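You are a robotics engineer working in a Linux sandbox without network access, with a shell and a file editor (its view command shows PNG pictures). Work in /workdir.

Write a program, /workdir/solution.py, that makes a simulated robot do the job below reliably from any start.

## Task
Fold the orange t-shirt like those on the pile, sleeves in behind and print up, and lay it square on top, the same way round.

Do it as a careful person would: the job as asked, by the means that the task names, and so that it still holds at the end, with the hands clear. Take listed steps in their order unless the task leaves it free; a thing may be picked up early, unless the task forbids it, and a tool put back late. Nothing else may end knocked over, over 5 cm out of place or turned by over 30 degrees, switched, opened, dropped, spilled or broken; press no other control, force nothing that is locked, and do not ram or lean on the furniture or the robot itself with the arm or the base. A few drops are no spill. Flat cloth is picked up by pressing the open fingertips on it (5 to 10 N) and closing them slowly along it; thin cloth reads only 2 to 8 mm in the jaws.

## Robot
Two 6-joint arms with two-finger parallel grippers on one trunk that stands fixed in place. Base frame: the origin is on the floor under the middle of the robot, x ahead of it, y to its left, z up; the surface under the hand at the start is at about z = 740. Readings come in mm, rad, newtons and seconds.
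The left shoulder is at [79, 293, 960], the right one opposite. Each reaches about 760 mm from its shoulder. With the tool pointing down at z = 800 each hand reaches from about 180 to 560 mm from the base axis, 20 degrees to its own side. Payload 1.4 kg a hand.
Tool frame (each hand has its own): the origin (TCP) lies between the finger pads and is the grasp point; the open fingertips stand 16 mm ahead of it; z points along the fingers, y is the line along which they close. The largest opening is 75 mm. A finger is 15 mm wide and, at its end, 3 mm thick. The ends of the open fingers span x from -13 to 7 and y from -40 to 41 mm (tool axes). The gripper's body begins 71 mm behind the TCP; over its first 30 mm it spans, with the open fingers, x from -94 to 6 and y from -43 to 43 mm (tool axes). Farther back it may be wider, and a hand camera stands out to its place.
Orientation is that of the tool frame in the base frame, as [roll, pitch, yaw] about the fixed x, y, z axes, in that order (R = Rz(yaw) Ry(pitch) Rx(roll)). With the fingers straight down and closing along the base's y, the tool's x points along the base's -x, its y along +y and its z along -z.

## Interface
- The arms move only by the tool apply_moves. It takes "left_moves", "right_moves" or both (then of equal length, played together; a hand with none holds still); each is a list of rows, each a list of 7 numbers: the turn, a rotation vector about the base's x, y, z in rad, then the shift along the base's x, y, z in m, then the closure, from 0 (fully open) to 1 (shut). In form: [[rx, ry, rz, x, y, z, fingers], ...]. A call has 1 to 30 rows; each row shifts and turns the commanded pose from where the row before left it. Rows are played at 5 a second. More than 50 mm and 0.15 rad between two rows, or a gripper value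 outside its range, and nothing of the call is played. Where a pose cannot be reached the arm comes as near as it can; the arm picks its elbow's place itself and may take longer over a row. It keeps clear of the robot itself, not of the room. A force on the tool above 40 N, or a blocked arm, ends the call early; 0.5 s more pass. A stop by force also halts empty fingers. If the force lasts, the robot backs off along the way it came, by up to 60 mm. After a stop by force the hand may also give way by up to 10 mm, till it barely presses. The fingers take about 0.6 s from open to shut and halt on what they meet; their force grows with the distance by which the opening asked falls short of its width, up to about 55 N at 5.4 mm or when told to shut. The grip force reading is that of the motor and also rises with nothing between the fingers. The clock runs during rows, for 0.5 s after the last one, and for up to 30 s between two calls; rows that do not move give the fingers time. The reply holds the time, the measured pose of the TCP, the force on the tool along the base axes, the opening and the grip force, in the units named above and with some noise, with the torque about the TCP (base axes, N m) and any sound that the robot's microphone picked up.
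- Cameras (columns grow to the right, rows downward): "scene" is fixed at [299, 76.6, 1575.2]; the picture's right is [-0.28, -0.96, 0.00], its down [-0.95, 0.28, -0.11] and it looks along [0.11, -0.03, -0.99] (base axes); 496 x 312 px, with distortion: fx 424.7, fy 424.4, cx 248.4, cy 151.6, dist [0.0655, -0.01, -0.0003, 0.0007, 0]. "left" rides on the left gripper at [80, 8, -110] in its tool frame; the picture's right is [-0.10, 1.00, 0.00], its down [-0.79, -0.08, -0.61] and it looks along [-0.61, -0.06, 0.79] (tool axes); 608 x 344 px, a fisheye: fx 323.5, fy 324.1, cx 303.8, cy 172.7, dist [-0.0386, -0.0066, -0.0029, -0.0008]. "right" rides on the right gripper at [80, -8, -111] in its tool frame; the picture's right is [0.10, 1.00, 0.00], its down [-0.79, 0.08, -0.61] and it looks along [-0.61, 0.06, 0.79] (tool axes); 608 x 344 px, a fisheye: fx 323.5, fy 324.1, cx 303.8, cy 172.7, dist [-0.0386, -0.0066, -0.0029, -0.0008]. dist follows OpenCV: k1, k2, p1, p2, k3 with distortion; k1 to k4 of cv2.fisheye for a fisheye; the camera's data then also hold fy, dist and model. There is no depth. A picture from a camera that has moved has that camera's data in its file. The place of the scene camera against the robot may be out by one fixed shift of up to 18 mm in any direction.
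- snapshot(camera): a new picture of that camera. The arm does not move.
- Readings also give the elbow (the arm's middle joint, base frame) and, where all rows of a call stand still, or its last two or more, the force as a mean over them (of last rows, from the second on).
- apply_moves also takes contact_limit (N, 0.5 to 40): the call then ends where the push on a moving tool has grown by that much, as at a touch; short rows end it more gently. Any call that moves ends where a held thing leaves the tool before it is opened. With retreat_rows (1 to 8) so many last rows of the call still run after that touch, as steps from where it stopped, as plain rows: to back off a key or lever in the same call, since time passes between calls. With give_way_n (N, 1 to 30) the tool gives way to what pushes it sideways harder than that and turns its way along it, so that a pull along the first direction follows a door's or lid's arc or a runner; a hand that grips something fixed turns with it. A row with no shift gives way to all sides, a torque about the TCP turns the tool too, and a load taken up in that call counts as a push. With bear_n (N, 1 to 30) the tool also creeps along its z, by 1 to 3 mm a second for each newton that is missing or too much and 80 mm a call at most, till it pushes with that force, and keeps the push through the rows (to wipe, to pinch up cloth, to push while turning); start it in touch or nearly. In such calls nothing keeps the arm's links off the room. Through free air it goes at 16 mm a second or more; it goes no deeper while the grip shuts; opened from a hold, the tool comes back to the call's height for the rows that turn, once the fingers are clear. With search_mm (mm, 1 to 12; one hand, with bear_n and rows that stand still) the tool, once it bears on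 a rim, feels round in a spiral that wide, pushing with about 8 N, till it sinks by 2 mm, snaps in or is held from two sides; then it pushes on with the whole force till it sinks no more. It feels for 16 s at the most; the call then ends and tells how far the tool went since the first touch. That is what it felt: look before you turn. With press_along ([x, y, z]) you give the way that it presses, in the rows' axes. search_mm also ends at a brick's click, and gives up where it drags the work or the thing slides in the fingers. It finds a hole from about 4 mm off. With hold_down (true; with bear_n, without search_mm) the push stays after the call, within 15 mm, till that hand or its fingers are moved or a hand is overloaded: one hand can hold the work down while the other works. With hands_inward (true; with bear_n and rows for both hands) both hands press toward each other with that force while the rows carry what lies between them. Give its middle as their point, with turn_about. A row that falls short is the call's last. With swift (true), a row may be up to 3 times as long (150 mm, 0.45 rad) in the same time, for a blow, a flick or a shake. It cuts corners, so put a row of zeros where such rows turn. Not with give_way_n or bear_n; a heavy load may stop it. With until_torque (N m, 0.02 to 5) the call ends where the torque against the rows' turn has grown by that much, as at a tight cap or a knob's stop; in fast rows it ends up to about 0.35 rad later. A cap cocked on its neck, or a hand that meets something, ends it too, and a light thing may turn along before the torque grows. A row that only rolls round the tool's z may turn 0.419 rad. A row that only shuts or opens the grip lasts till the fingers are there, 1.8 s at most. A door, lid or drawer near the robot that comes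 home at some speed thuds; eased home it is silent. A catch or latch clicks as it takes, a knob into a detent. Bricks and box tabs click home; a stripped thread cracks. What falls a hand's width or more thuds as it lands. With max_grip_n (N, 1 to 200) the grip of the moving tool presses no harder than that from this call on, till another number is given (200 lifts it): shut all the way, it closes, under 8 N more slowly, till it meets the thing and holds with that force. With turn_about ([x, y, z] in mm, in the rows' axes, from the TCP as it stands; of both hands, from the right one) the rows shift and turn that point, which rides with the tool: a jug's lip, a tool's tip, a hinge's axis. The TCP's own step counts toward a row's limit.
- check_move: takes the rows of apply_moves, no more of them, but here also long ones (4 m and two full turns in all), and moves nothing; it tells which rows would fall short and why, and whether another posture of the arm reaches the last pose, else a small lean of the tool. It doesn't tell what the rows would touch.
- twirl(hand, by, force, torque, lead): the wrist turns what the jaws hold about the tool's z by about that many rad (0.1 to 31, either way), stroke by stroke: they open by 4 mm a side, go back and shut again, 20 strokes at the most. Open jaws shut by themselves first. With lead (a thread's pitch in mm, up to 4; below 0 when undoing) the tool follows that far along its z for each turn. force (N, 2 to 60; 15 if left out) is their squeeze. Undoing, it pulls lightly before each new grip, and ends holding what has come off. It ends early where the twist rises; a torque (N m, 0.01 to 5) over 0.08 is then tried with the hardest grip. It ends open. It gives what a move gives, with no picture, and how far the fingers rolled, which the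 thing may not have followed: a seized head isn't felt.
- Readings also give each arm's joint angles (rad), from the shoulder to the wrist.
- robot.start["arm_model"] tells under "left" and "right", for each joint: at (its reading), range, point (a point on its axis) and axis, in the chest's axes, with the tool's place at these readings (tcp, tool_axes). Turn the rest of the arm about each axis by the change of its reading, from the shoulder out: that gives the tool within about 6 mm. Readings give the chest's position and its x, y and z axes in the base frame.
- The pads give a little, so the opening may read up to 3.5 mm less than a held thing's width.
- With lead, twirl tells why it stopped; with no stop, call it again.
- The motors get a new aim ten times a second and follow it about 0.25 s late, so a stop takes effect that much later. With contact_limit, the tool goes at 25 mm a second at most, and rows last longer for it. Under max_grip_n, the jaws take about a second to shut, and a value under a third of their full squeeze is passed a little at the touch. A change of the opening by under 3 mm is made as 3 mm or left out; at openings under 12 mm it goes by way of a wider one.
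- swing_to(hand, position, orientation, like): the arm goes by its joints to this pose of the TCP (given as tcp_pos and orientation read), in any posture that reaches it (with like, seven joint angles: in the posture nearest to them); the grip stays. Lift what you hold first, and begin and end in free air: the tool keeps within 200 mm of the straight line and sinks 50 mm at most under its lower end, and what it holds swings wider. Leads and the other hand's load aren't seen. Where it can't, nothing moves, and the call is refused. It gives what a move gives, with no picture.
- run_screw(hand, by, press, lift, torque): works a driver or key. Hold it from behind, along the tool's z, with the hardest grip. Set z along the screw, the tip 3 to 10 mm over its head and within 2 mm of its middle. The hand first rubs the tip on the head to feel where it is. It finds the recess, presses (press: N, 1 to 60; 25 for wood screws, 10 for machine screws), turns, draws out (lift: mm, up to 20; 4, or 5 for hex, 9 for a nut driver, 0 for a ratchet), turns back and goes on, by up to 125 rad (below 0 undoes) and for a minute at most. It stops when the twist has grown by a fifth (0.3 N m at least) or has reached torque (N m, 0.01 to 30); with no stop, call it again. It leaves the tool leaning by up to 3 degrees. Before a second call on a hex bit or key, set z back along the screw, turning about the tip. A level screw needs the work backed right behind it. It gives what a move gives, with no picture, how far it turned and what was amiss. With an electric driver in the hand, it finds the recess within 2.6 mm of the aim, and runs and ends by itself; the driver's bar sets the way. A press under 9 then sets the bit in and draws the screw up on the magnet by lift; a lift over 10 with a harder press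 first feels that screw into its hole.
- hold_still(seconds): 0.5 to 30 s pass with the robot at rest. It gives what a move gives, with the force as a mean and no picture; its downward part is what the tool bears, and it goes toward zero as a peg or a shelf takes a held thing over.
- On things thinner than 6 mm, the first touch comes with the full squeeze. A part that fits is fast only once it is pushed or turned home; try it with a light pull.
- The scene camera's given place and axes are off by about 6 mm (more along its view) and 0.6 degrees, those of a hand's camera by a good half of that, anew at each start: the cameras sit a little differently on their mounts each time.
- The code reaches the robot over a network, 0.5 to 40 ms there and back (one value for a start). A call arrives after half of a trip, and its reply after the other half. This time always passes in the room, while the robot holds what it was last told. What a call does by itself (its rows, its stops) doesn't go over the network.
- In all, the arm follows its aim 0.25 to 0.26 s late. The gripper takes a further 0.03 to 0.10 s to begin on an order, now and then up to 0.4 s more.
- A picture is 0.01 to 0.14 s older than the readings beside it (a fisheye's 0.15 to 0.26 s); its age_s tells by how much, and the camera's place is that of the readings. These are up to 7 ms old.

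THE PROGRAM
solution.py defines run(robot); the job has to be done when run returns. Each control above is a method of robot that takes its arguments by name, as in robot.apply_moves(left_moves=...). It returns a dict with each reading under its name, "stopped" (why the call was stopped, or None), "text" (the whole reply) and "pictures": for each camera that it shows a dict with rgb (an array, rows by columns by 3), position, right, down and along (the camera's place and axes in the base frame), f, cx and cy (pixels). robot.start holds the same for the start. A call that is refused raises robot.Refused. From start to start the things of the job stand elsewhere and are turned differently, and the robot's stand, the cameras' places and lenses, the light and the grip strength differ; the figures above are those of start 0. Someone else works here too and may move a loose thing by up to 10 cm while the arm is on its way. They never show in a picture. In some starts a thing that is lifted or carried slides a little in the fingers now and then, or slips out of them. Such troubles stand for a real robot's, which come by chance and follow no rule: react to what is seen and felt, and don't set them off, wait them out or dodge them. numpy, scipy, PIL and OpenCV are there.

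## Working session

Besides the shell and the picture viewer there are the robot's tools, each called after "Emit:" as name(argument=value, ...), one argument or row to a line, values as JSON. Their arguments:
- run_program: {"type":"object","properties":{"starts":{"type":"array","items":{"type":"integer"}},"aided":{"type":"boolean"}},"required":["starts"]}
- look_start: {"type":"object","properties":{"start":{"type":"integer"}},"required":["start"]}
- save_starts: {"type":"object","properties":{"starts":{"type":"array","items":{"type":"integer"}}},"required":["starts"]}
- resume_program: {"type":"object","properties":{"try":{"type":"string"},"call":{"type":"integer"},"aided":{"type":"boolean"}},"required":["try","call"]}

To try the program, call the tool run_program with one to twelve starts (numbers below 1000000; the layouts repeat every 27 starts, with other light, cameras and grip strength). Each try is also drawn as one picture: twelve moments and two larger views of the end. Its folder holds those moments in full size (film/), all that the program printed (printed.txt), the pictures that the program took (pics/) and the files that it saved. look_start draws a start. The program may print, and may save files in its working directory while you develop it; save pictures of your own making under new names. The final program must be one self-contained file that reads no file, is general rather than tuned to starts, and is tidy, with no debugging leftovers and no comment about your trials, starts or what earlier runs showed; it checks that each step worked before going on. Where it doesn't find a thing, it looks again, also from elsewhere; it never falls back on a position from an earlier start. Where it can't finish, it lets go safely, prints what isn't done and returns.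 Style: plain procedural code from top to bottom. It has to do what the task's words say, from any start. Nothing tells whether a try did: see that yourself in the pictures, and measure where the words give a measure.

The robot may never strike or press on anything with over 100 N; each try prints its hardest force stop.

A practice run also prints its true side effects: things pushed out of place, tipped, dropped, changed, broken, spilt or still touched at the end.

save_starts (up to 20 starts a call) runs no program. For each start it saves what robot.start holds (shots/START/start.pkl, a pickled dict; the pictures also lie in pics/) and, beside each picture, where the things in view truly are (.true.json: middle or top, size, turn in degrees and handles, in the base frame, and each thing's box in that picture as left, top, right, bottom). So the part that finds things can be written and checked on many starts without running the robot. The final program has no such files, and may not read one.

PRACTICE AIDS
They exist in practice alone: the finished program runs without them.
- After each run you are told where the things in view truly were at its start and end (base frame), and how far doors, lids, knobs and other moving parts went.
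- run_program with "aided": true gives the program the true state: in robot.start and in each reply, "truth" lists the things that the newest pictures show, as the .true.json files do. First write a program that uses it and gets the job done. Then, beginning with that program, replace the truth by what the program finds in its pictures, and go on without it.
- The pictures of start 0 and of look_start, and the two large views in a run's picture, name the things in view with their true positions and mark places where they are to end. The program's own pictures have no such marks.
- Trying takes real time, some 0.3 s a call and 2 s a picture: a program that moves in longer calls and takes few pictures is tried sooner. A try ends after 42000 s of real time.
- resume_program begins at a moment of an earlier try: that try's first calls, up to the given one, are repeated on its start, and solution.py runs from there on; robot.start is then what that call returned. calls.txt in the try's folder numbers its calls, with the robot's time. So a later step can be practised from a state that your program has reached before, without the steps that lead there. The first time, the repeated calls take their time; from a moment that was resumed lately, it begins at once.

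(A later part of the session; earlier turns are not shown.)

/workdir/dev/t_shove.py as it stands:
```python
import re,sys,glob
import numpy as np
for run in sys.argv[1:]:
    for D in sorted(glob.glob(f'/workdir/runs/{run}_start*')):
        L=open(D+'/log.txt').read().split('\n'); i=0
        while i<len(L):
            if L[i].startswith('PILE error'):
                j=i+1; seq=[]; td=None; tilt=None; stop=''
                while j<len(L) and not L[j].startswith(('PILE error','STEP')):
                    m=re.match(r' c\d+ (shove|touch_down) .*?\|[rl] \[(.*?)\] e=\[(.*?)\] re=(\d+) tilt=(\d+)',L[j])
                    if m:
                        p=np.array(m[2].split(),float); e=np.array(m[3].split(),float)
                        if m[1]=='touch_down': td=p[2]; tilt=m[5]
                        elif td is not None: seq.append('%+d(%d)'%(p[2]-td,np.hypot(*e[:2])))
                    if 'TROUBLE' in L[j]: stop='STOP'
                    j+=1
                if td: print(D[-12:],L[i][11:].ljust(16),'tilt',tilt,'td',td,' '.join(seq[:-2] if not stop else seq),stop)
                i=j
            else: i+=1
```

```bash
cd /workdir/runs; for s in 14 15 16 17 18 19 20 21 22 23 24 25; do echo "== $s"; grep -E "STROKE|below|TROUBLE|CHECK|PILE error|^fetch|^pile|PRINT|!!" 052_start$s/log.txt | cut -c1-150 | head -40; done
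```

```text
== 14
pile [ 414.2 -448.3   31.1] 0.8955223880597015
pile [ 412.9 -449.3   31.2] 0.8428571428571429
pile [ 414.1 -448.5   31.1] 0.918918918918919
pile [ 414.8 -449.7   30.7] 0.9111111111111111
fetch 8.989091442261895 [ 513.2 -391.2   30.7] [  -4.4  373.1 -147.2   29. ]
PILE error 4 -281 1.7
pile [ 285.4 -217.    42.9] 0.367816091954023
pile [ 284.7 -216.3   40.3] 0.40476190476190477
pile [ 284.8 -217.9   41.6] 0.3888888888888889
TROUBLE the pile was not found
fetch 8.989091442261895 [ 513.2 -391.2   30.7] [  -4.4  373.1 -147.2   29. ]
PILE error 0 0 0.0
PRINT [8.7 0.1]
   below left 0
   below right 0
STROKE 0 19 [ 6.6 -2.4] [8.7 0.1]
PILE error 4 281 -1.7
pile [ 413.5 -423.2   28.4] 0.5302013422818792
PILE error 12 19 -2.3
CHECK print [ 6.4 -5.3]
== 15
pile [ 233.1 -437.2   16.1] 0.8740740740740741
pile [ 232.1 -439.    16. ] 0.8731343283582089
pile [ 232.2 -438.5   16. ] 0.8888888888888888
pile [ 232.7 -438.    16.1] 0.889763779527559
pile [ 232.5 -438.1   16.2] 0.9090909090909091
fetch 0.3327574942337037 [ 342.4 -406.1   16.2] [  82.5  371.6 -114.9  -11. ]
PILE error 27 -291 27.2
pile [259.5 -96.9  -8.5] 0.9722222222222222
PILE error 1 1 2.5
PRINT [ 2.8 -0.7]
   below left 0
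   below right 0
STROKE 0 19 [-0.1 -3.5] [ 2.8 -0.7]
PILE error 111 272 -24.7
pile [ 261.1 -425.4   13.6] 0.5
PILE error 31 -1 -2.6
CHECK print [-1.5  9.7]
== 16
pile [ 329.1 -620.4   24.3] 0.9818181818181818
pile [ 326.5 -619.8   23.8] 0.8814814814814815
pile [ 326.5 -619.7   23.7] 0.8979591836734694
pile [ 326.6 -619.    23.5] 0.9375
fetch -1.9884726799905366 [ 431.7 -573.4   23.5] [  29.5  372.8 -109.3   -9. ]
PILE error 131 -449 32.5
pile [ 268.7 -467.9    7.6] 0.6434782608695652
pile [ 267.9 -465.4    8.5] 0.5923076923076923
pile [ 268.7 -473.6   10.5] 0.44715447154471544
PILE error 63 -338 16.6
pile [253.1 -80.1  -8.1] 0.673469387755102
pile [252.1 -79.4  -8.3] 0.6391752577319587
pile [253.8 -77.   -8.3] 0.627906976744186
PILE error -8 12 0.9
PRINT [28.3  0.7]
   below left 1575
   !! left hand OOR: row 4 (row 4: joint 4 at its end (1 is at the shoulder); short by 22.0 mm and 0.0 rad)
TROUBLE the fingers missed the bottom layer
PRINT [27.1  1.3]
   !! right hand OOR: row 6 (row 6: the arm is stretched; short by 2.0 mm and 0.0 rad)
   !! stopped in row 7 (right hand): the held thing left the tool; the commanded pose is now the measured one
   below left 0
   below right 0
STROKE 0 19 [-13.   0.] [27.1  1.3]
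STROKE 1 16.5 [-6.  0.] [27.1  1.3]
STROKE 2 16.5 [1. 0.] [27.1  1.3]
PILE error 130 464 -31.6
pile [ 275.7 -186.1   -2.4] 0.4318181818181818
PILE error 114 367 -25.9
pile [ 309.1 -547.6   21.8] 0.58
PILE error 12 69 -1.6
pile [ 340.6 -603.2   22.8] 0.55
PILE error 19 8 -0.7
CHECK print [-24.4  10.9]
== 17
pile [ 268.  -436.8    3.3] 0.8956521739130435
pile [ 267.8 -437.5    3.6] 0.9494949494949495
pile [ 267.1 -437.9    3. ] 0.9405940594059405
fetch -5 [ 381.4 -431.8    3. ] [  4.4 375.4 -91.5  -1. ]
PILE error 12 -340 4.0
pile [265.3 -89.2   1.1] 1.0
PILE error 4 5 2.1
PRINT [ 6.8 -0.3]
   below left 0
   below right 0
STROKE 0 19 [ 2.4 -1. ] [ 6.8 -0.3]
PILE error 17 344 -1.9
pile [ 283.5 -433.8   -2.4] 0.5298507462686567
PILE error 16 -8 -5.4
CHECK print [  1.9 -10.2]
== 18
pile [ 257.1 -572.8   27.4] 0.8813559322033898
pile [ 257.4 -563.2   26.1] 0.8648648648648649
pile [ 256.8 -563.2   26.1] 0.8947368421052632
pile [ 256.1 -563.7   26.2] 0.9008264462809917
fetch -5 [ 358.9 -513.2   26.2] [  70.7  373.8 -102.7   -7. ]
PILE error 35 -409 33.2
pile [255.9 -90.8  -4.6] 0.8913043478260869
pile [256.2 -91.1  -4.5] 0.890625
pile [256.4 -91.6  -4.6] 0.8467741935483871
PILE error -4 2 2.4
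PRINT [ 8.9 -0.8]
   below left 0
   below right 0
STROKE 0 19 [10.   2.4] [ 8.9 -0.8]
PILE error 192 366 -30.8
pile [ 271.5 -486.5   14.2] 0.4896551724137931
PILE error 45 39 -12.0
pile [ 287.7 -539.    23.1] 0.47183098591549294
PILE error 39 2 -3.0
CHECK print [ 8.  -7.8]
== 19
pile [ 342.5 -342.7   -8.5] 0.9545454545454546
pile [ 341.1 -340.8   -9. ] 0.9256198347107438
fetch -5 [ 454.1 -358.7   -9. ] [  58.1  407.  -136.6   33. ]
PILE error -81 -212 -42.0
pile [ 320.  -210.9   36.9] 0.9090909090909091
PILE error 1 -7 3.9
PRINT [0. 0.]
   !! left hand OOR: row 8 (row 8: joint 4 at its end (1 is at the shoulder); short by 9.0 mm and 0.0 rad)
   below left 0
   below right 0
STROKE 0 19 [-13.   0.] [0. 0.]
STROKE 1 16.5 [-6.  0.] [0. 0.]
STROKE 2 16.5 [1. 0.] [0. 0.]
PILE error -76 207 45.9
pile [ 343.1 -389.7    7.3] 0.5857142857142857
PILE error 5 -16 16.4
CHECK print [ 18.6 -10.3]
== 20
pile [ 322.1 -420.2  -23.1] 0.8854961832061069
pile [ 321.5 -419.   -23.3] 0.8666666666666667
pile [ 321.8 -419.7  -23.2] 0.855072463768116
pile [ 321.5 -419.   -23.3] 0.8656716417910447
pile [ 320.8 -418.8  -23.3] 0.8787878787878788
pile [ 321.9 -419.5  -23.3] 0.8540145985401459
fetch 13.580118704934051 [ 425.9 -464.1  -23.3] [  51.8  405.  -153.6   31. ]
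PILE error -142 -277 -54.3
pile [ 310.5 -219.1   32.7] 0.8790322580645161
pile [ 311.1 -219.2   32.9] 0.8731343283582089
pile [ 310.4 -218.6   32.9] 0.8805970149253731
PILE error 0 -3 1.9
PRINT [ 5.  -0.5]
   below left 0
   below right 0
STROKE 0 19 [3.9 0.3] [ 5.  -0.5]
PILE error -140 275 56.2
pile [ 326.1 -478.    -1.5] 0.5329341317365269
PILE error 20 -10 21.8
CHECK print [ -6.7 -13.3]
== 21
pile [ 287.  -505.2   24.9] 0.9130434782608695
pile [ 287.2 -505.4   25. ] 0.9069767441860465
fetch -5 [ 390.9 -456.9   25. ] [  60.1  372.2 -106.2   -9. ]
PILE error 73 -343 34.0
pile [256.6 -92.2  -6.2] 0.9416058394160584
PILE error -2 1 2.8
PRINT [ 4.5 -0.9]
   !! stopped in row 5 (right hand): the force on the tool passed its limit at 40 N (the readings are from after the stop); the commanded pose is now 
   below left 0
   below right 0
STROKE 0 19 [-3.1  5.4] [ 4.5 -0.9]
STROKE 1 16.5 [7.  5.1] [ 4.5 -0.9]
STROKE 2 16.5 [16.1  5.5] [ 4.5 -0.9]
PILE error 131 328 -31.3
pile [ 284.2 -469.4   21.6] 0.49645390070921985
PILE error 12 27 -3.5
pile [ 293.7 -492.7   25.1] 0.5673758865248227
PILE error 11 9 0.1
CHECK print [14.7 -5.9]
== 22
pile [ 206.  -319.6   44.5] 0.52
pile [ 230.1 -343.9   62.2] 0.4
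TROUBLE row 29 steps farther than a row can; nothing moved
pile [ 207.7 -320.7   45.9] 0.5294117647058824
pile [ 250.8 -359.9   73. ] 0.4375
   !! right hand OOR: row 2 (row 2: joint 4 at its end (1 is at the shoulder); short by 3.0 mm and 0.105 rad)
   !! right hand OOR: row 1 (row 1: joint 4 at its end (1 is at the shoulder); short by 7.0 mm and 0.105 rad)
pile [ 206.5 -326.3   47.7] 0.55
   !! right hand OOR: row 2 (row 2: joint 4 at its end (1 is at the shoulder); short by 2.0 mm and 0.122 rad)
   !! right hand OOR: row 1 (row 1: joint 4 at its end (1 is at the shoulder); short by 4.0 mm and 0.14 rad)
pile [ 205.8 -321.7   45.9] 0.5217391304347826
   !! right hand OOR: row 1 (row 1: joint 4 at its end (1 is at the shoulder); short by 2.0 mm and 0.122 rad)
   !! right hand OOR: row 1 (row 1: joint 4 at its end (1 is at the shoulder); short by 4.0 mm and 0.14 rad)
pile [ 206.4 -323.5   46.5] 0.5606060606060606
   !! right hand OOR: row 1 (row 1: joint 4 at its end (1 is at the shoulder); short by 2.0 mm and 0.122 rad)
   !! right hand OOR: row 1 (row 1: joint 4 at its end (1 is at the shoulder); short by 4.0 mm and 0.14 rad)
pile [ 205.8 -322.8   46. ] 0.5428571428571428
fetch -5 [ 285.2 -240.4   46.5] [ 382.4  197.1 -138.1   35. ]
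PILE error 14 -134 11.5
   !! right hand OOR: row 3 (row 3: the arm would meet the robot's body; short by 30.0 mm and 0.087 rad)
TROUBLE the pile was not found
fetch -5 [ 285.2 -240.4   46.5] [ 382.4  197.1 -138.1   35. ]
PILE error 0 0 0.0
PRINT [0. 0.]
   !! left hand OOR: row 9 (row 9: joint 4 at its end (1 is at the shoulder); short by 12.0 mm and 0.017 rad)
   !! left hand OOR: row 9 (row 9: joint 4 at its end (1 is at the shoulder); short by 12.0 mm and 0.0 rad)
   below left 0
   below right 0
   !! right hand OOR: row 26 (row 26: joint 4 at its end (1 is at the shoulder); short by 6.0 mm and 0.052 rad)
   !! right hand OOR: row 2 (row 2: joint 4 at its end (1 is at the shoulder); short by 6.0 mm and 0.052 rad)
   !! left hand OOR: row 5 (row 5: the arm would meet the robot's body; short by 30.0 mm and 0.0 rad)
   !! left hand OOR: row 1 (row 1: the arm would meet the robot's body; short by 32.0 mm and 0.017 rad)
   !! left hand OOR: row 4 (row 4: the arm would meet the robot's body; short by 4.0 mm and 0.0 rad)
   !! left hand OOR: row 1 (row 1: the arm would meet the robot's body; short by 5.0 mm and 0.0 rad)
STROKE 0 19 [-13.   0.] [0. 0.]
   !! left hand OOR: row 1 (row 1: the arm would meet the robot's body; short by 6.0 mm and 0.0 rad)
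STROKE 1 16.5 [-6.  0.] [0. 0.]
   !! left hand OOR: row 1 (row 1: the arm would meet the robot's body; short by 7.0 mm and 0.017 rad)
STROKE 2 16.5 [1. 0.] [0. 0.]
   !! right hand OOR: row 5 (row 5: the arm would meet the robot's body; short by 38.0 mm and 0.105 rad)
== 23
TROUBLE the pile was not found
TROUBLE the pile was not found
TROUBLE the pile was not found
== 24
pile [ 380.1 -504.9  -16.1] 0.8604651162790697
pile [ 380.6 -505.8  -15.7] 0.8848920863309353
pile [ 380.3 -505.9  -15.8] 0.9057971014492754
pile [ 382.3 -505.1  -15.4] 0.9285714285714286
fetch -2.5008798970010844 [ 492.6 -535.6  -15.4] [  50.1  405.  -135.7   29. ]
PILE error -117 -392 -44.4
pile [ 313.6 -184.5   28.2] 0.7647058823529411
pile [ 313.4 -184.1   28.1] 0.7592592592592593
pile [ 312.6 -183.6   28.4] 0.7706422018348624
PILE error 10 2 -0.6
PRINT [ 5.  -0.2]
   !! left hand OOR: row 3 (row 3: joint 4 at its end (1 is at the shoulder); short by 0.0 mm and 0.0 rad)
   below left 0
   below right 0
STROKE 0 19 [-3.2  7.1] [ 5.  -0.2]
STROKE 1 16.5 [-0.3  8.3] [ 5.  -0.2]
STROKE 2 14.0 [0.9 8.4] [ 5.  -0.2]
STROKE 3 11.5 [3.2 9.2] [ 5.  -0.2]
STROKE 4 9.0 [7.8 8.3] [ 5.  -0.2]
STROKE 5 6.5 [13.8  9.8] [ 5.  -0.2]
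PILE error -184 371 43.8
pile [ 394.  -503.3  -11.3] 0.5324675324675324
PILE error 10 13 4.1
CHECK print [ 11.7 -16.4]
== 25
pile [ 231.  -628.    12.6] 0.8305084745762712
pile [ 233.7 -626.9   13.2] 0.7985074626865671
pile [ 231.6 -627.5   12.6] 0.8083333333333333
pile [ 233.2 -626.5   13. ] 0.8153846153846154
pile [ 231.3 -627.9   12.9] 0.7916666666666666
pile [ 233.5 -626.7   13.1] 0.7969924812030075
fetch 2.364002006289809 [ 344.7 -600.8   13. ] [  36.3  379.3 -110.1   -7. ]
PILE error 25 -491 20.0
pile [287.1 -99.7  -7.8] 0.8029197080291971
pile [286.8 -99.6  -7.9] 0.8055555555555556
pile [286.3 -99.1  -8. ] 0.8068965517241379
PILE error 21 -2 -1.0
PRINT [ 3.3 -1. ]
   below left 0
   below right 0
STROKE 0 19 [-9.5  0.1] [ 3.3 -1. ]
STROKE 1 16.5 [-6.6  0.5] [ 3.3 -1. ]
STROKE 2 14.0 [1.2 0.5] [ 3.3 -1. ]
PILE error 163 461 -21.0
pile [ 219.3 -539.7    1. ] 0.6
PILE error 4 64 -11.9
pile [ 230.9 -616.    13.4] 0.5985401459854015
PILE error 0 11 0.4
CHECK print [  4.1 -12.8]
```

```bash
cd /workdir/dev; python3 t_shove.py 052
```

```text
/052_start14 4 -281 1.7       tilt 19 td 749.0 +1(0) +1(1) +1(0) +1(0) +1(0) +1(1) +2(4) +0(1) +12(7) +9(12) +10(7) +10(5) +9(4) +8(26) +97(14) STOP
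/052_start14 4 281 -1.7       tilt 6 td 740.0 +0(0) +0(0) +0(1) +1(2) +1(2) +3(1) +7(3) +6(5) +3(2) +5(4) +9(5) +5(1) 
/052_start15 27 -291 27.2     tilt 6 td 735.0 +1(0) +1(0) +1(0) +2(0) +3(3) +5(3) +5(5) +6(1) +5(2) +8(1) +5(1) 
/052_start15 111 272 -24.7    tilt 6 td 737.0 +0(0) +0(0) +1(0) +1(0) +2(1) +2(2) +2(4) +6(7) +6(1) +5(1) +3(1) +4(1) 
/052_start16 131 -449 32.5    tilt 22 td 752.0 +1(0) +1(0) +1(0) +1(0) +1(0) +2(0) +2(4) +1(7) +13(6) +11(13) +10(10) +12(7) +14(3) +15(1) +15(1) 
/052_start16 63 -338 16.6     tilt 6 td 741.0 +0(0) +0(0) +1(0) +1(0) +1(1) +2(2) +3(4) +6(3) +5(1) +6(0) +5(2) +5(1) +5(1) 
/052_start16 130 464 -31.6    tilt 5 td 761.0 +0(0) +0(0) +1(1) +3(0) +2(5) -3(2) +1(1) +5(2) +6(0) +4(3) +4(1) 
/052_start16 114 367 -25.9    tilt 7 td 742.0 +0(0) +0(1) +0(1) +1(0) +1(1) +1(2) +4(2) +8(4) +6(2) +5(3) +4(2) +5(2) +5(2) 
/052_start16 12 69 -1.6       tilt 40 td 746.0 +1(0) +1(0) +2(4) +7(0) +12(4) +16(8) +19(12) +18(12) 
/052_start17 12 -340 4.0      tilt 6 td 735.0 +1(0) +1(0) +1(0) +1(0) +1(1) +1(2) +3(2) +7(2) +6(5) +6(1) +7(2) +4(1) +6(5) +7(1) 
/052_start17 17 344 -1.9      tilt 4 td 740.0 +0(0) +0(0) +0(0) +0(1) +1(2) +1(2) +2(2) +7(4) +6(6) +4(1) +5(2) +6(2) +3(1) +4(1) 
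/052_start18 35 -409 33.2     tilt 3 td 746.0 +0(0) +1(0) +1(0) +1(0) +1(2) +4(1) +1(2) +5(3) +6(0) +5(1) +5(1) +5(3) +7(3) +6(2) 
/052_start18 192 366 -30.8    tilt 6 td 744.0 +0(0) +1(0) +1(1) +1(0) +2(1) +1(7) +2(1) +5(1) +4(1) +5(1) +5(2) +5(2) 
/052_start18 45 39 -12.0      tilt 40 td 748.0 +0(0) +1(1) +2(6) +6(1) +11(3) +11(4) +11(4) +11(4) 
/052_start19 -81 -212 -42.0   tilt 6 td 739.0 +1(0) +1(0) +1(0) +1(0) +2(1) +2(2) +4(3) +8(3) +10(5) +7(3) +5(2) +5(2) 
/052_start19 -76 207 45.9     tilt 6 td 743.0 +0(0) +0(0) +1(0) +1(1) +1(1) +2(2) +3(3) +9(3) +15(7) +15(13) +14(14) +13(16) +12(15) 
/052_start20 -142 -277 -54.3  tilt 6 td 736.0 +1(0) +1(0) +1(1) +2(0) +2(0) +2(2) +3(2) +8(2) +6(2) +9(6) +1(1) +3(1) +3(1) 
/052_start20 -140 275 56.2    tilt 6 td 736.0 +0(0) +0(0) +1(0) +1(0) +1(1) +2(2) +4(2) +8(2) +16(10) +16(15) +15(16) +16(20) +14(18) 
/052_start21 73 -343 34.0     tilt 4 td 741.0 +1(1) +1(0) +1(1) +2(0) +2(2) +5(0) +2(4) +3(5) +6(2) +7(1) +6(0) +6(4) +8(2) 
/052_start21 131 328 -31.3    tilt 6 td 743.0 +1(0) +1(0) +1(1) +2(1) +2(2) +2(4) +4(5) +4(2) +6(1) +3(3) +7(2) +6(2) 
/052_start21 12 27 -3.5       tilt 40 td 748.0 +1(0) +1(0) +2(2) +5(3) +9(0) +11(2) +8(2) +9(1) +9(0) 
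/052_start22 14 -134 11.5     tilt 5 td 773.0 +0(0) +0(0) +1(0) +1(0) +2(0) +2(0) +6(3) +7(1) +4(2) +5(1) +4(1) +0(22) +78(11) STOP
/052_start22 14 134 -11.5     tilt 23 td 941.0 +1(1) +3(1) +8(240) +8(185) +4(7) +5(3) +5(1) -76(16) -76(3) STOP
/052_start24 -117 -392 -44.4  tilt 14 td 746.0 +1(0) +1(0) +1(0) +2(0) +2(1) +2(2) +2(1) +1(4) +5(5) +15(8) +12(2) +11(2) +11(2) +11(2) +11(1) 
/052_start24 -184 371 43.8    tilt 6 td 740.0 +1(0) +1(0) +2(0) +2(0) +2(1) +2(1) +5(6) +7(2) +6(1) +13(5) +5(1) +6(2) +5(1) +6(1) 
/052_start25 25 -491 20.0     tilt 13 td 747.0 +0(0) +0(0) +0(0) +0(0) +1(0) +2(1) +3(3) +3(4) +7(4) +5(2) +5(1) +4(2) +9(3) +9(3) 
/052_start25 163 461 -21.0    tilt 4 td 743.0 +0(0) +1(0) +1(1) +1(0) +1(2) +2(1) +2(1) +6(3) +5(6) +6(1) +5(0) +9(4) +4(4) +4(3) +4(3) 
/052_start25 4 64 -11.9       tilt 40 td 742.0 +0(0) +0(1) +2(3) +6(1) +9(1) +11(1) +11(2) +12(2) +12(2) 
```

```bash
cd /workdir/runs; for s in 22 23; do echo == $s; awk '/STEP finding the pile/{f=1} f' 052_start$s/log.txt | cut -c1-130 | head -32; ls 052_start$s/pics | grep png | sed -n '13,40p' | tr '\n' ' '; done
cd /workdir/dev; python3 - <<'E'
import glob,cv2,numpy as np
T=[]
for st,n in (22,6),(23,9):
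    P=[p for p in sorted(glob.glob(f'/workdir/runs/052_start{st}/pics/*.png')) if '/000_' not in p][11:11+n]
    for p in P:
        i=cv2.resize(cv2.imread(p),(600,340)); cv2.putText(i,f'{st} '+p.split('/')[-1],(3,15),0,.6,(0,255,255),2); T.append(i)
T+=[T[0]*0]*(-len(T)%3)
cv2.imwrite('/workdir/tmp/m.png',np.vstack([np.hstack(T[k:k+3]) for k in range(0,len(T),3)]))
E
```

```text
== 22
STEP finding the pile
 c22 look_at t=26/60 |r [ 279 -431  995] e=[ 0 -1 -5] re=1 tilt=1 op=74.9
 c25 look_at t=31/68 |r [ 271 -160 1005] e=[-1 -1  5] re=1 tilt=0 op=74.9
pile [ 206.  -319.6   44.5] 0.52
 c28 look_at t=33/75 |r [ 248 -134 1002] e=[ 1 -2  2] re=1 tilt=0 op=74.9
pile [ 230.1 -343.9   62.2] 0.4
TROUBLE row 29 steps farther than a row can; nothing moved
 c31 let_go t=35/80 |l [278 436 931] e=[0 0 0] re=0 tilt=0 op=74.9 |r [ 248 -134 1002] e=[0 0 0] re=0 tilt=0 op=74.9
 c32 park t=38/84 |l [279 438 931] e=[-1 -2  1] re=0 tilt=0 op=74.9 |r [ 275 -435  930] e=[-5  5  0] re=1 tilt=0 op=74.9
STEP finding the pile
 c33 look_at t=39/87 |r [ 282 -434  994] e=[ 3 -4 -6] re=1 tilt=0 op=74.9
 c36 look_at t=43/95 |r [ 273 -159 1002] e=[1 0 2] re=1 tilt=0 op=74.9
pile [ 207.7 -320.7   45.9] 0.5294117647058824
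 c39 look_at t=45/101 |r [ 247 -132 1001] e=[3 1 1] re=1 tilt=0 op=74.9
pile [ 250.8 -359.9   73. ] 0.4375
 c42 look_at t=48/107 |r [ 238 -134  995] e=[188  66 139] re=67 tilt=6 op=74.9
   !! right hand OOR: row 2 (row 2: joint 4 at its end (1 is at the shoulder); short by 3.0 mm and 0.105 rad)
 c43 look_at t=48/108 |r [ 238 -133  995] e=[188  66 139] re=68 tilt=7 op=74.9
   !! right hand OOR: row 1 (row 1: joint 4 at its end (1 is at the shoulder); short by 7.0 mm and 0.105 rad)
pile [ 206.5 -326.3   47.7] 0.55
 c46 park t=52/117 |r [ 277 -436  929] e=[-3  4 -1] re=1 tilt=1 op=74.9
STEP folding in the right side
refit [262.6  80.8   0.9]
 c48 scoop t=55/123 |r [ 596 -169  834] e=[ 5 -4  9] re=1 tilt=22 op=45.1
 c49 scoop t=56/125 |r [ 588 -167  787] e=[-2 -2 -3] re=1 tilt=18 op=45.1
 c50 scoop t=57/126 |r [ 594 -165  779] e=[4 0 5] re=1 tilt=19 op=45.1
   offset right -0.19546723354405415
   offset right 6.039613253960852e-14
 c53 scoop t=58/134 |r [ 588 -165  749] e=[-2  0 -3] re=0 tilt=19 op=45.1
 c54 touch_down t=59/168 |r [ 588 -165  745] e=[ 0  0 -4] re=0 tilt=18 op=45.1
 c55 touch_down t=61/204 |r [ 588 -165  744] e=[0 0 0] re=0 tilt=18 op=45.1
 c56 scoop t=62/248 |r [ 600 -145  745] e=[13 -1  0] re=2 tilt=21 op=1.4
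021_left.png 022_right.png 027_right.png 031_right.png 034_right.png 041_right.png 045_right.png 048_right.png 053_right.png 055_scene.png 059_scene.png 060_right.png 074_scene.png 075_scene.png 079_scene.png 080_left.png 094_scene.png 098_left.png 100_scene.png 104_scene.png 105_left.png 106_right.png 116_left.png 117_right.png 125_left.png 127_scene.png 140_left.png 142_scene.png == 23
STEP finding the pile
 c22 look_at t=27/60 |r [ 260 -428  982] e=[ 2 -6 -5] re=0 tilt=6 op=75.0
 c25 park t=29/65 |r [ 281 -437  935] e=[1 3 5] re=1 tilt=0 op=75.0
 c26 look_at t=30/66 |l [280 431 999] e=[ 1  1 -1] re=1 tilt=1 op=75.0
 c29 park t=33/71 |l [282 437 939] e=[ 2 -3  9] re=2 tilt=1 op=75.0
 c30 look_at t=36/75 |r [ 269 -252  991] e=[ 3  0 -3] re=1 tilt=6 op=75.0
 c33 park t=40/82 |r [ 274 -435  933] e=[-6  5  3] re=1 tilt=0 op=75.0
 c34 look_at t=42/86 |l [261 268 996] e=[-2  3 -4] re=1 tilt=1 op=75.0
 c37 park t=45/93 |l [279 432 928] e=[-1 -8 -2] re=1 tilt=1 op=75.0
 c38 look_at t=48/97 |r [ 253 -432  982] e=[ 5 -3 -6] re=1 tilt=6 op=75.0
 c41 park t=51/105 |r [ 279 -443  940] e=[-1 -3 10] re=2 tilt=1 op=75.0
 c42 look_at t=53/109 |l [265 449 997] e=[ 2  4 -3] re=1 tilt=1 op=75.0
 c45 park t=57/116 |l [279 443 937] e=[-1  3  7] re=2 tilt=1 op=75.0
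 c46 look_at t=58/119 |r [ 389 -440  973] e=[ 1  0 -6] re=0 tilt=9 op=75.0
 c49 park t=61/125 |r [ 280 -439  931] e=[0 1 1] re=1 tilt=1 op=75.0
 c50 look_at t=62/128 |l [407 447 995] e=[-1  0  2] re=0 tilt=3 op=75.0
 c53 park t=65/134 |l [281 437 927] e=[ 1 -3 -3] re=2 tilt=1 op=75.0
TROUBLE the pile was not found
 c54 let_go t=66/136 |l [281 437 926] e=[0 0 0] re=0 tilt=1 op=75.0 |r [ 280 -439  930] e=[0 0 0] re=0 tilt=1 op=75.0
 c55 park t=67/139 |l [280 439 929] e=[ 0 -1 -1] re=0 tilt=0 op=75.0 |r [ 280 -439  931] e=[0 1 1] re=0 tilt=0 op=75.0
STEP finding the pile
 c56 look_at t=68/141 |r [ 257 -426  984] e=[-1 -4 -3] re=2 tilt=6 op=75.0
 c59 park t=70/147 |r [ 281 -438  937] e=[1 2 7] re=2 tilt=1 op=75.0
 c60 look_at t=72/149 |l [279 432 996] e=[ 0  2 -4] re=1 tilt=0 op=75.0
 c63 park t=74/155 |l [282 441 938] e=[2 1 8] re=2 tilt=1 op=75.0
 c64 look_at t=77/160 |r [ 268 -253  989] e=[ 2  0 -4] re=1 tilt=6 op=75.0
 c67 park t=81/168 |r [ 276 -437  931] e=[-4  3  1] re=0 tilt=0 op=75.0
 c68 look_at t=83/172 |l [261 266 996] e=[-2  1 -4] re=1 tilt=1 op=75.0
 c71 park t=86/180 |l [275 436 930] e=[-5 -4  0] re=1 tilt=0 op=75.0
 c72 look_at t=89/185 |r [ 254 -431  984] e=[ 7 -3 -3] re=1 tilt=6 op=75.0
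 c75 park t=92/193 |r [ 275 -440  935] e=[-5  0  5] re=2 tilt=1 op=75.0
 c76 look_at t=94/197 |l [267 445 996] e=[ 5  0 -4] re=1 tilt=1 op=75.0
021_left.png 022_right.png 027_right.png 032_left.png 037_right.png 042_left.png 047_right.png 052_left.png 057_right.png 061_left.png 068_right.png 073_left.png 078_right.png 083_left.png 088_right.png 093_left.png 098_right.png 102_left.png 109_right.png 114_left.png 119_right.png 124_left.png 128_right.png 133_left.png 138_right.png 142_left.png 
```

View /workdir/tmp/m.png

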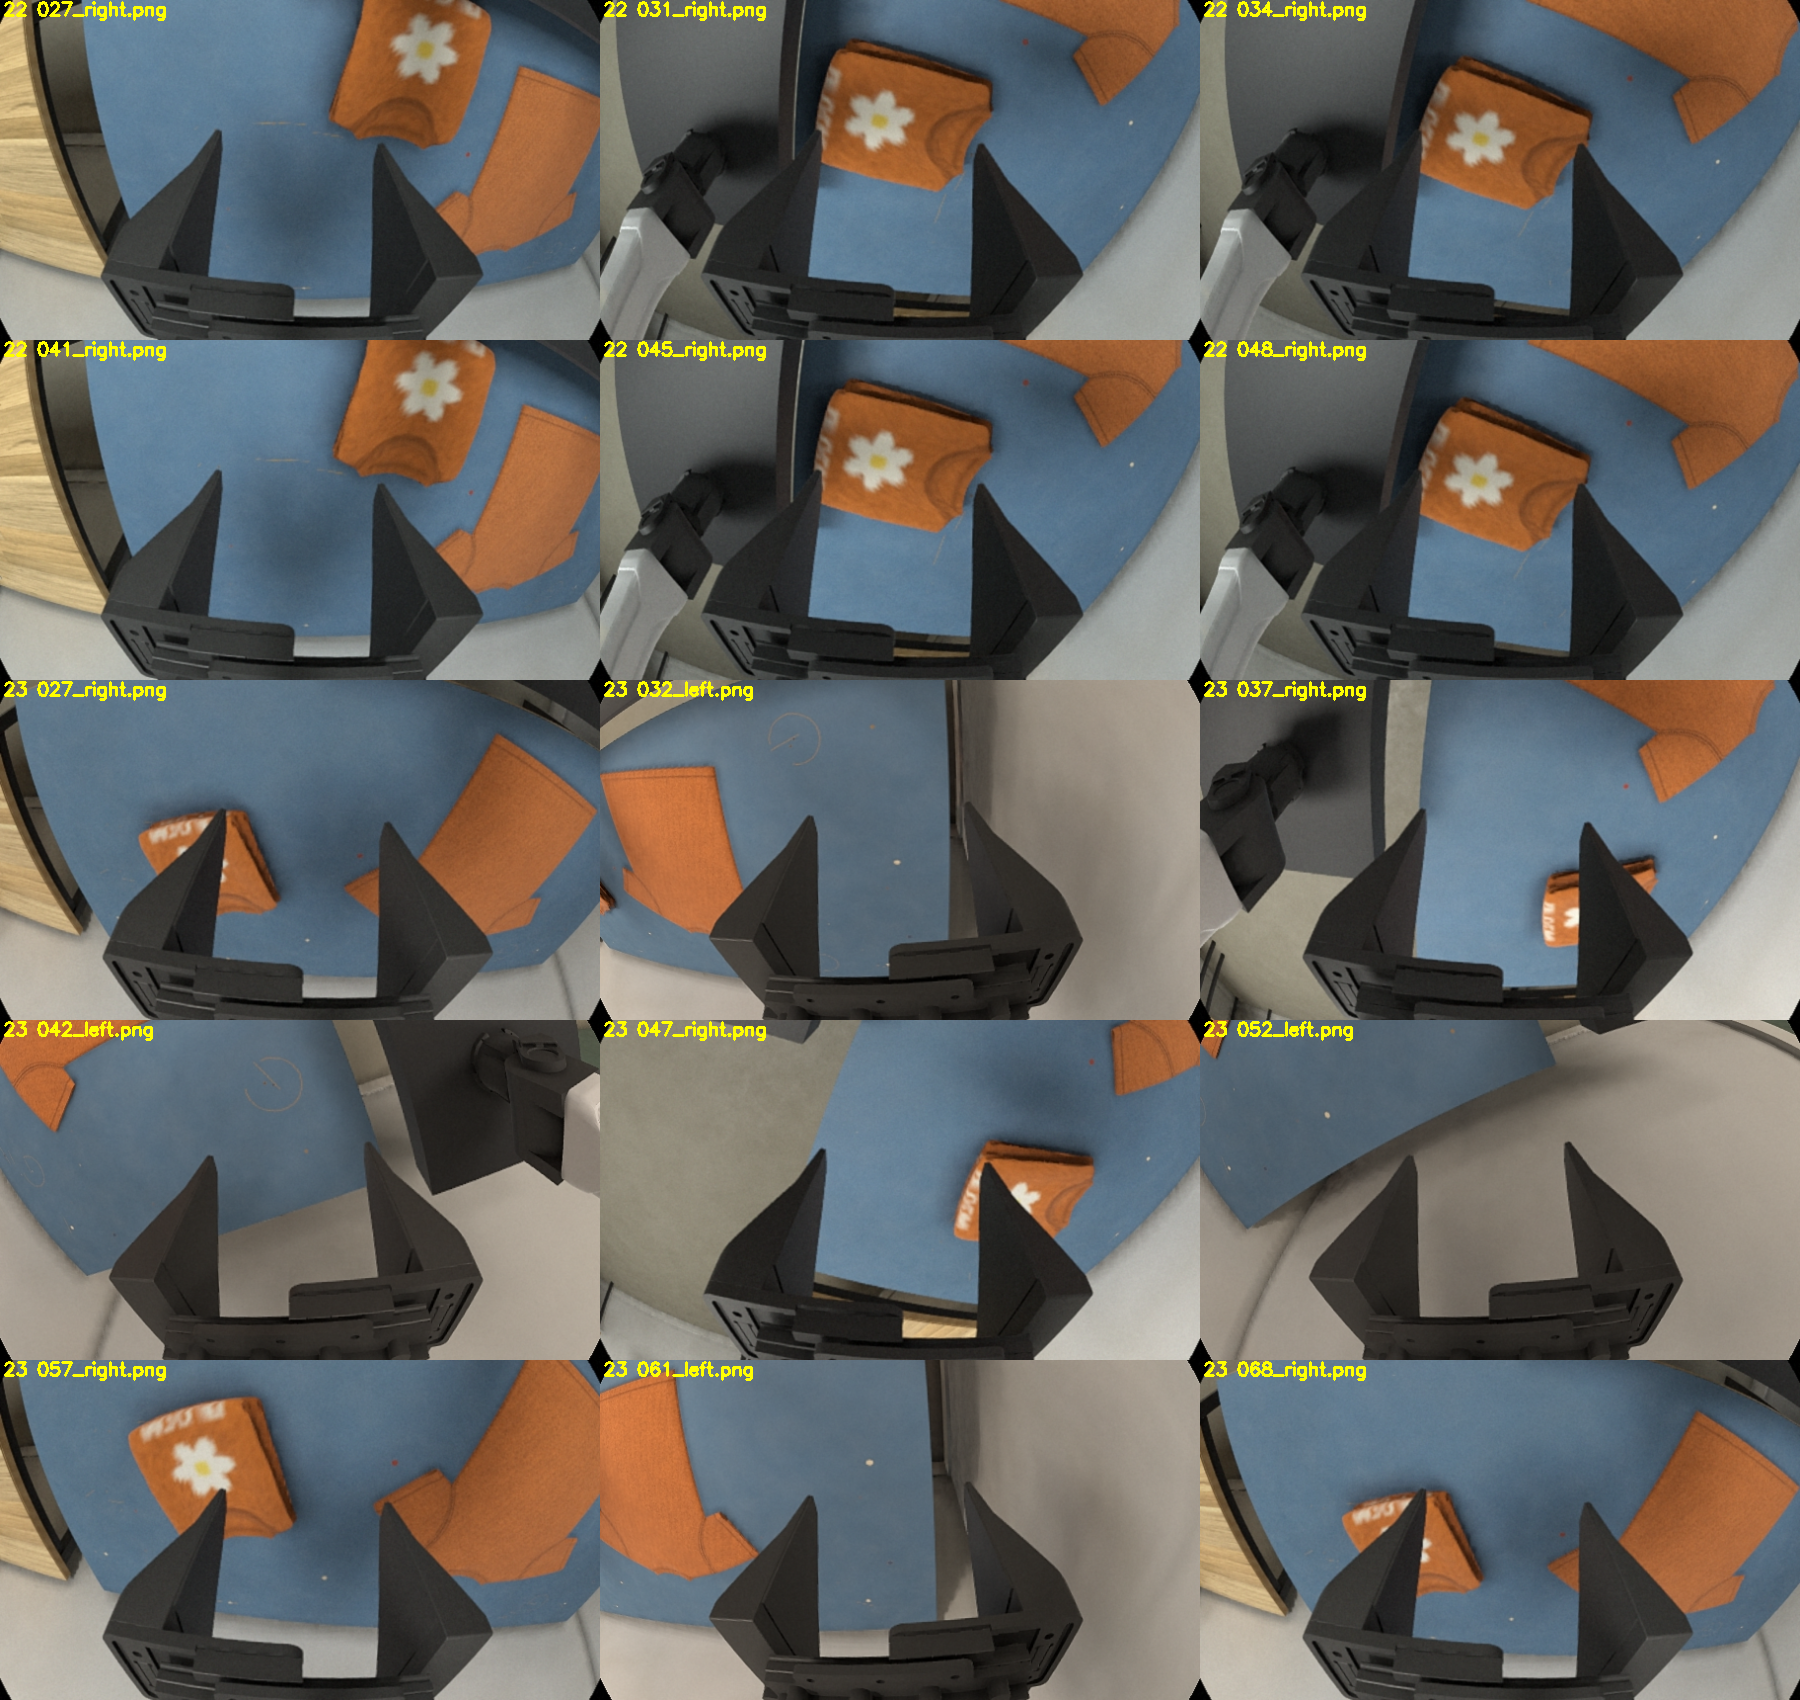

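```bash
cd /workdir/dev; cat > t_end.py <<'E'
import glob,cv2,numpy as np,re,sys
run=sys.argv[1]; T=[]
for st in sys.argv[2:]:
    D=f'/workdir/runs/{run}_start{st}'
    P=sorted(glob.glob(D+'/pics/*_scene.png')); i=cv2.imread(P[-1]); i=cv2.resize(i,(445,280))
    j=cv2.imread(sorted(glob.glob(D+'/pics/*_right.png'))[-1])[:280,120:475]
    t=np.hstack([i,j])[:,:800]; t=cv2.resize(t,(600,210),interpolation=cv2.INTER_AREA); cv2.putText(t,st,(3,15),0,.6,(0,255,255),2); T.append(t)
T+=[T[0]*0]*(-len(T)%3)
cv2.imwrite('/workdir/tmp/m.png',np.vstack([np.hstack(T[k:k+3]) for k in range(0,len(T),3)]))
E
python3 t_end.py 052 14 15 16 17 18 19 20 21 22 24 25; cd ../runs; grep -B12 -A6 "passed its limit" 052_start21/log.txt | cut -c1-190; grep -B1 "robot's body" 052_start22/log.txt | cut -c1-170
```

```text
   creep left 58 -2 [-6.4, 0.2, 6.9]
   creep right 38 11 [-6.7, -4.6, 4.7]
 c175 creep t=224/3195 |l [559 307 776] e=[1 1 0] re=0 tilt=65 op=56.7 |r [537 188 775] e=[0 1 0] re=0 tilt=66 op=57.0
   creep left 64 -2 [-5.4, 1.0, 6.4]
   creep right 48 10 [-6.9, -5.0, 5.6]
 c176 creep t=225/3256 |r [547 186 775] e=[0 2 0] re=0 tilt=66 op=57.0
   creep left 64 -2 [-5.6, 2.1, 7.4]
   creep right 57 11 [-7.3, -3.5, 5.6]
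 c177 creep t=226/3319 |r [553 184 775] e=[0 1 0] re=0 tilt=66 op=56.7
   creep left 64 -3 [-6.2, 1.4, 6.8]
   creep right 63 11 [-7.4, -4.2, 6.0]
 c180 clasp t=228/3410 |l [564 308 763] e=[-9 -3  2] re=1 tilt=65 op=16.1 |r [562 175 763] e=[-4 -5  4] re=1 tilt=66 op=13.9
   !! stopped in row 5 (right hand): the force on the tool passed its limit at 40 N (the readings are from after the stop); the commanded pose is now the measured one
 c181 clasp t=234/3874 |l [563 308 763] e=[0 0 0] re=0 tilt=64 op=8.4 |r [563 176 765] e=[1 1 2] re=0 tilt=66 op=8.4
   held left [ 55. -26.] 8.4
   held right [60. 21.] 8.4
pinch [313.3 235.8   1.4] {'left': array([176.,  66.]), 'right': array([172., -66.])}
 c184 lay_on_pile t=235/3979 |l [540 307 823] e=[-3 -1 -6] re=1 tilt=47 op=8.1 |r [536 173 807] e=[ -7  -3 -22] re=2 tilt=47 op=8.1
   below left 0
 c171 look_at t=216/3036 |r [ 196 -247  877] e=[204 -51 -55] re=39 tilt=15 op=74.9
   !! right hand OOR: row 3 (row 3: the arm would meet the robot's body; short by 30.0 mm and 0.087 rad)
--
 c296 lay_down t=356/7486 |l [ 122 -103  876] e=[-49 -40  66] re=2 tilt=28 op=3.6 |r [ 232 -193  837] e=[-28 -17  27] re=9 tilt=28 op=7.7
   !! left hand OOR: row 5 (row 5: the arm would meet the robot's body; short by 30.0 mm and 0.0 rad)
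--
 c299 lay_down t=358/7542 |l [ 125 -103  874] e=[-83 -66  45] re=3 tilt=28 op=9.4 |r [ 242 -187  830] e=[-55 -36   1] re=6 tilt=27 op=9.6
   !! left hand OOR: row 1 (row 1: the arm would meet the robot's body; short by 32.0 mm and 0.017 rad)
--
 c305 smooth_out t=365/7764 |l [189 -75 817] e=[-2  4  3] re=1 tilt=25 op=19.4 |r [ 252 -166  818] e=[ 2 -1  4] re=1 tilt=25 op=19.7
   !! left hand OOR: row 4 (row 4: the arm would meet the robot's body; short by 4.0 mm and 0.0 rad)
 c306 smooth_out t=365/7794 |l [188 -74 816] e=[-2  5 15] re=1 tilt=25 op=19.7 |r [ 253 -164  815] e=[ 3  1 14] re=1 tilt=26 op=19.7
   !! left hand OOR: row 1 (row 1: the arm would meet the robot's body; short by 5.0 mm and 0.0 rad)
--
 c314 smooth_out t=382/8224 |l [189 -72 814] e=[-1  7 15] re=2 tilt=24 op=19.2 |r [ 255 -159  814] e=[ 5  5 16] re=2 tilt=27 op=19.7
   !! left hand OOR: row 1 (row 1: the arm would meet the robot's body; short by 6.0 mm and 0.0 rad)
--
 c322 smooth_out t=400/8695 |l [190 -73 814] e=[-1  7 16] re=2 tilt=24 op=19.9 |r [ 255 -160  814] e=[ 5  4 16] re=1 tilt=27 op=19.2
   !! left hand OOR: row 1 (row 1: the arm would meet the robot's body; short by 7.0 mm and 0.017 rad)
--
 c327 look_at t=410/8806 |r [ 156 -333  942] e=[ 159 -141   -8] re=36 tilt=23 op=74.9
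   !! right hand OOR: row 5 (row 5: the arm would meet the robot's body; short by 38.0 mm and 0.105 rad)
--
 c330 look_at t=412/8812 |r [ 156 -333  942] e=[ 105 -153   34] re=36 tilt=23 op=74.9
   !! right hand OOR: row 1 (row 1: the arm would meet the robot's body; short by 38.0 mm and 0.122 rad)
--
 c333 shove t=414/8817 |r [ 156 -333  942] e=[  48 -295   72] re=160 tilt=23 op=74.9
   !! right hand OOR: row 1 (row 1: the arm would meet the robot's body; short by 14.0 mm and 0.122 rad)
 c334 shove t=414/8819 |r [ 156 -333  942] e=[  48 -295  162] re=160 tilt=23 op=74.9
   !! right hand OOR: row 1 (row 1: the arm would meet the robot's body; short by 15.0 mm and 0.122 rad)
 c335 shove t=415/8821 |r [ 155 -333  942] e=[  48 -295  187] re=160 tilt=23 op=74.9
   !! right hand OOR: row 1 (row 1: the arm would meet the robot's body; short by 15.0 mm and 0.122 rad)
 c336 touch_down t=416/8822 |r [ 155 -332  941] e=[ 0  1 -1] re=0 tilt=23 op=74.9
   !! right hand OOR: row 1 (row 1: the arm would meet the robot's body; short by 0.0 mm and 0.0 rad)
--
 c339 shove t=418/8827 |r [ 155 -304  949] e=[  29 -239    3] re=143 tilt=23 op=74.9
   !! right hand OOR: row 3 (row 3: the arm would meet the robot's body; short by 6.0 mm and 0.052 rad)
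 c340 shove t=419/8830 |r [ 154 -302  949] e=[   0 -185    3] re=147 tilt=23 op=74.9
   !! right hand OOR: row 1 (row 1: the arm would meet the robot's body; short by 9.0 mm and 0.105 rad)
--
 c346 shove t=428/8850 |r [ 193 -175  865] e=[ 12 -12 109] re=0 tilt=6 op=74.9
   !! right hand OOR: row 3 (row 3: the arm would meet the robot's body; short by 32.0 mm and 0.0 rad)
--
 c387 look_at t=481/8988 |r [ 208 -349  929] e=[ 132 -177    6] re=48 tilt=19 op=74.9
   !! right hand OOR: row 5 (row 5: the arm would meet the robot's body; short by 33.0 mm and 0.122 rad)
--
 c399 look_at t=495/9036 |r [ 205 -350  928] e=[ 133 -177    4] re=49 tilt=19 op=74.9
   !! right hand OOR: row 5 (row 5: the arm would meet the robot's body; short by 32.0 mm and 0.122 rad)
--
 c405 look_at t=501/9054 |r [ 205 -349  929] e=[ 133 -176    5] re=49 tilt=19 op=74.9
   !! right hand OOR: row 5 (row 5: the arm would meet the robot's body; short by 31.0 mm and 0.122 rad)
```

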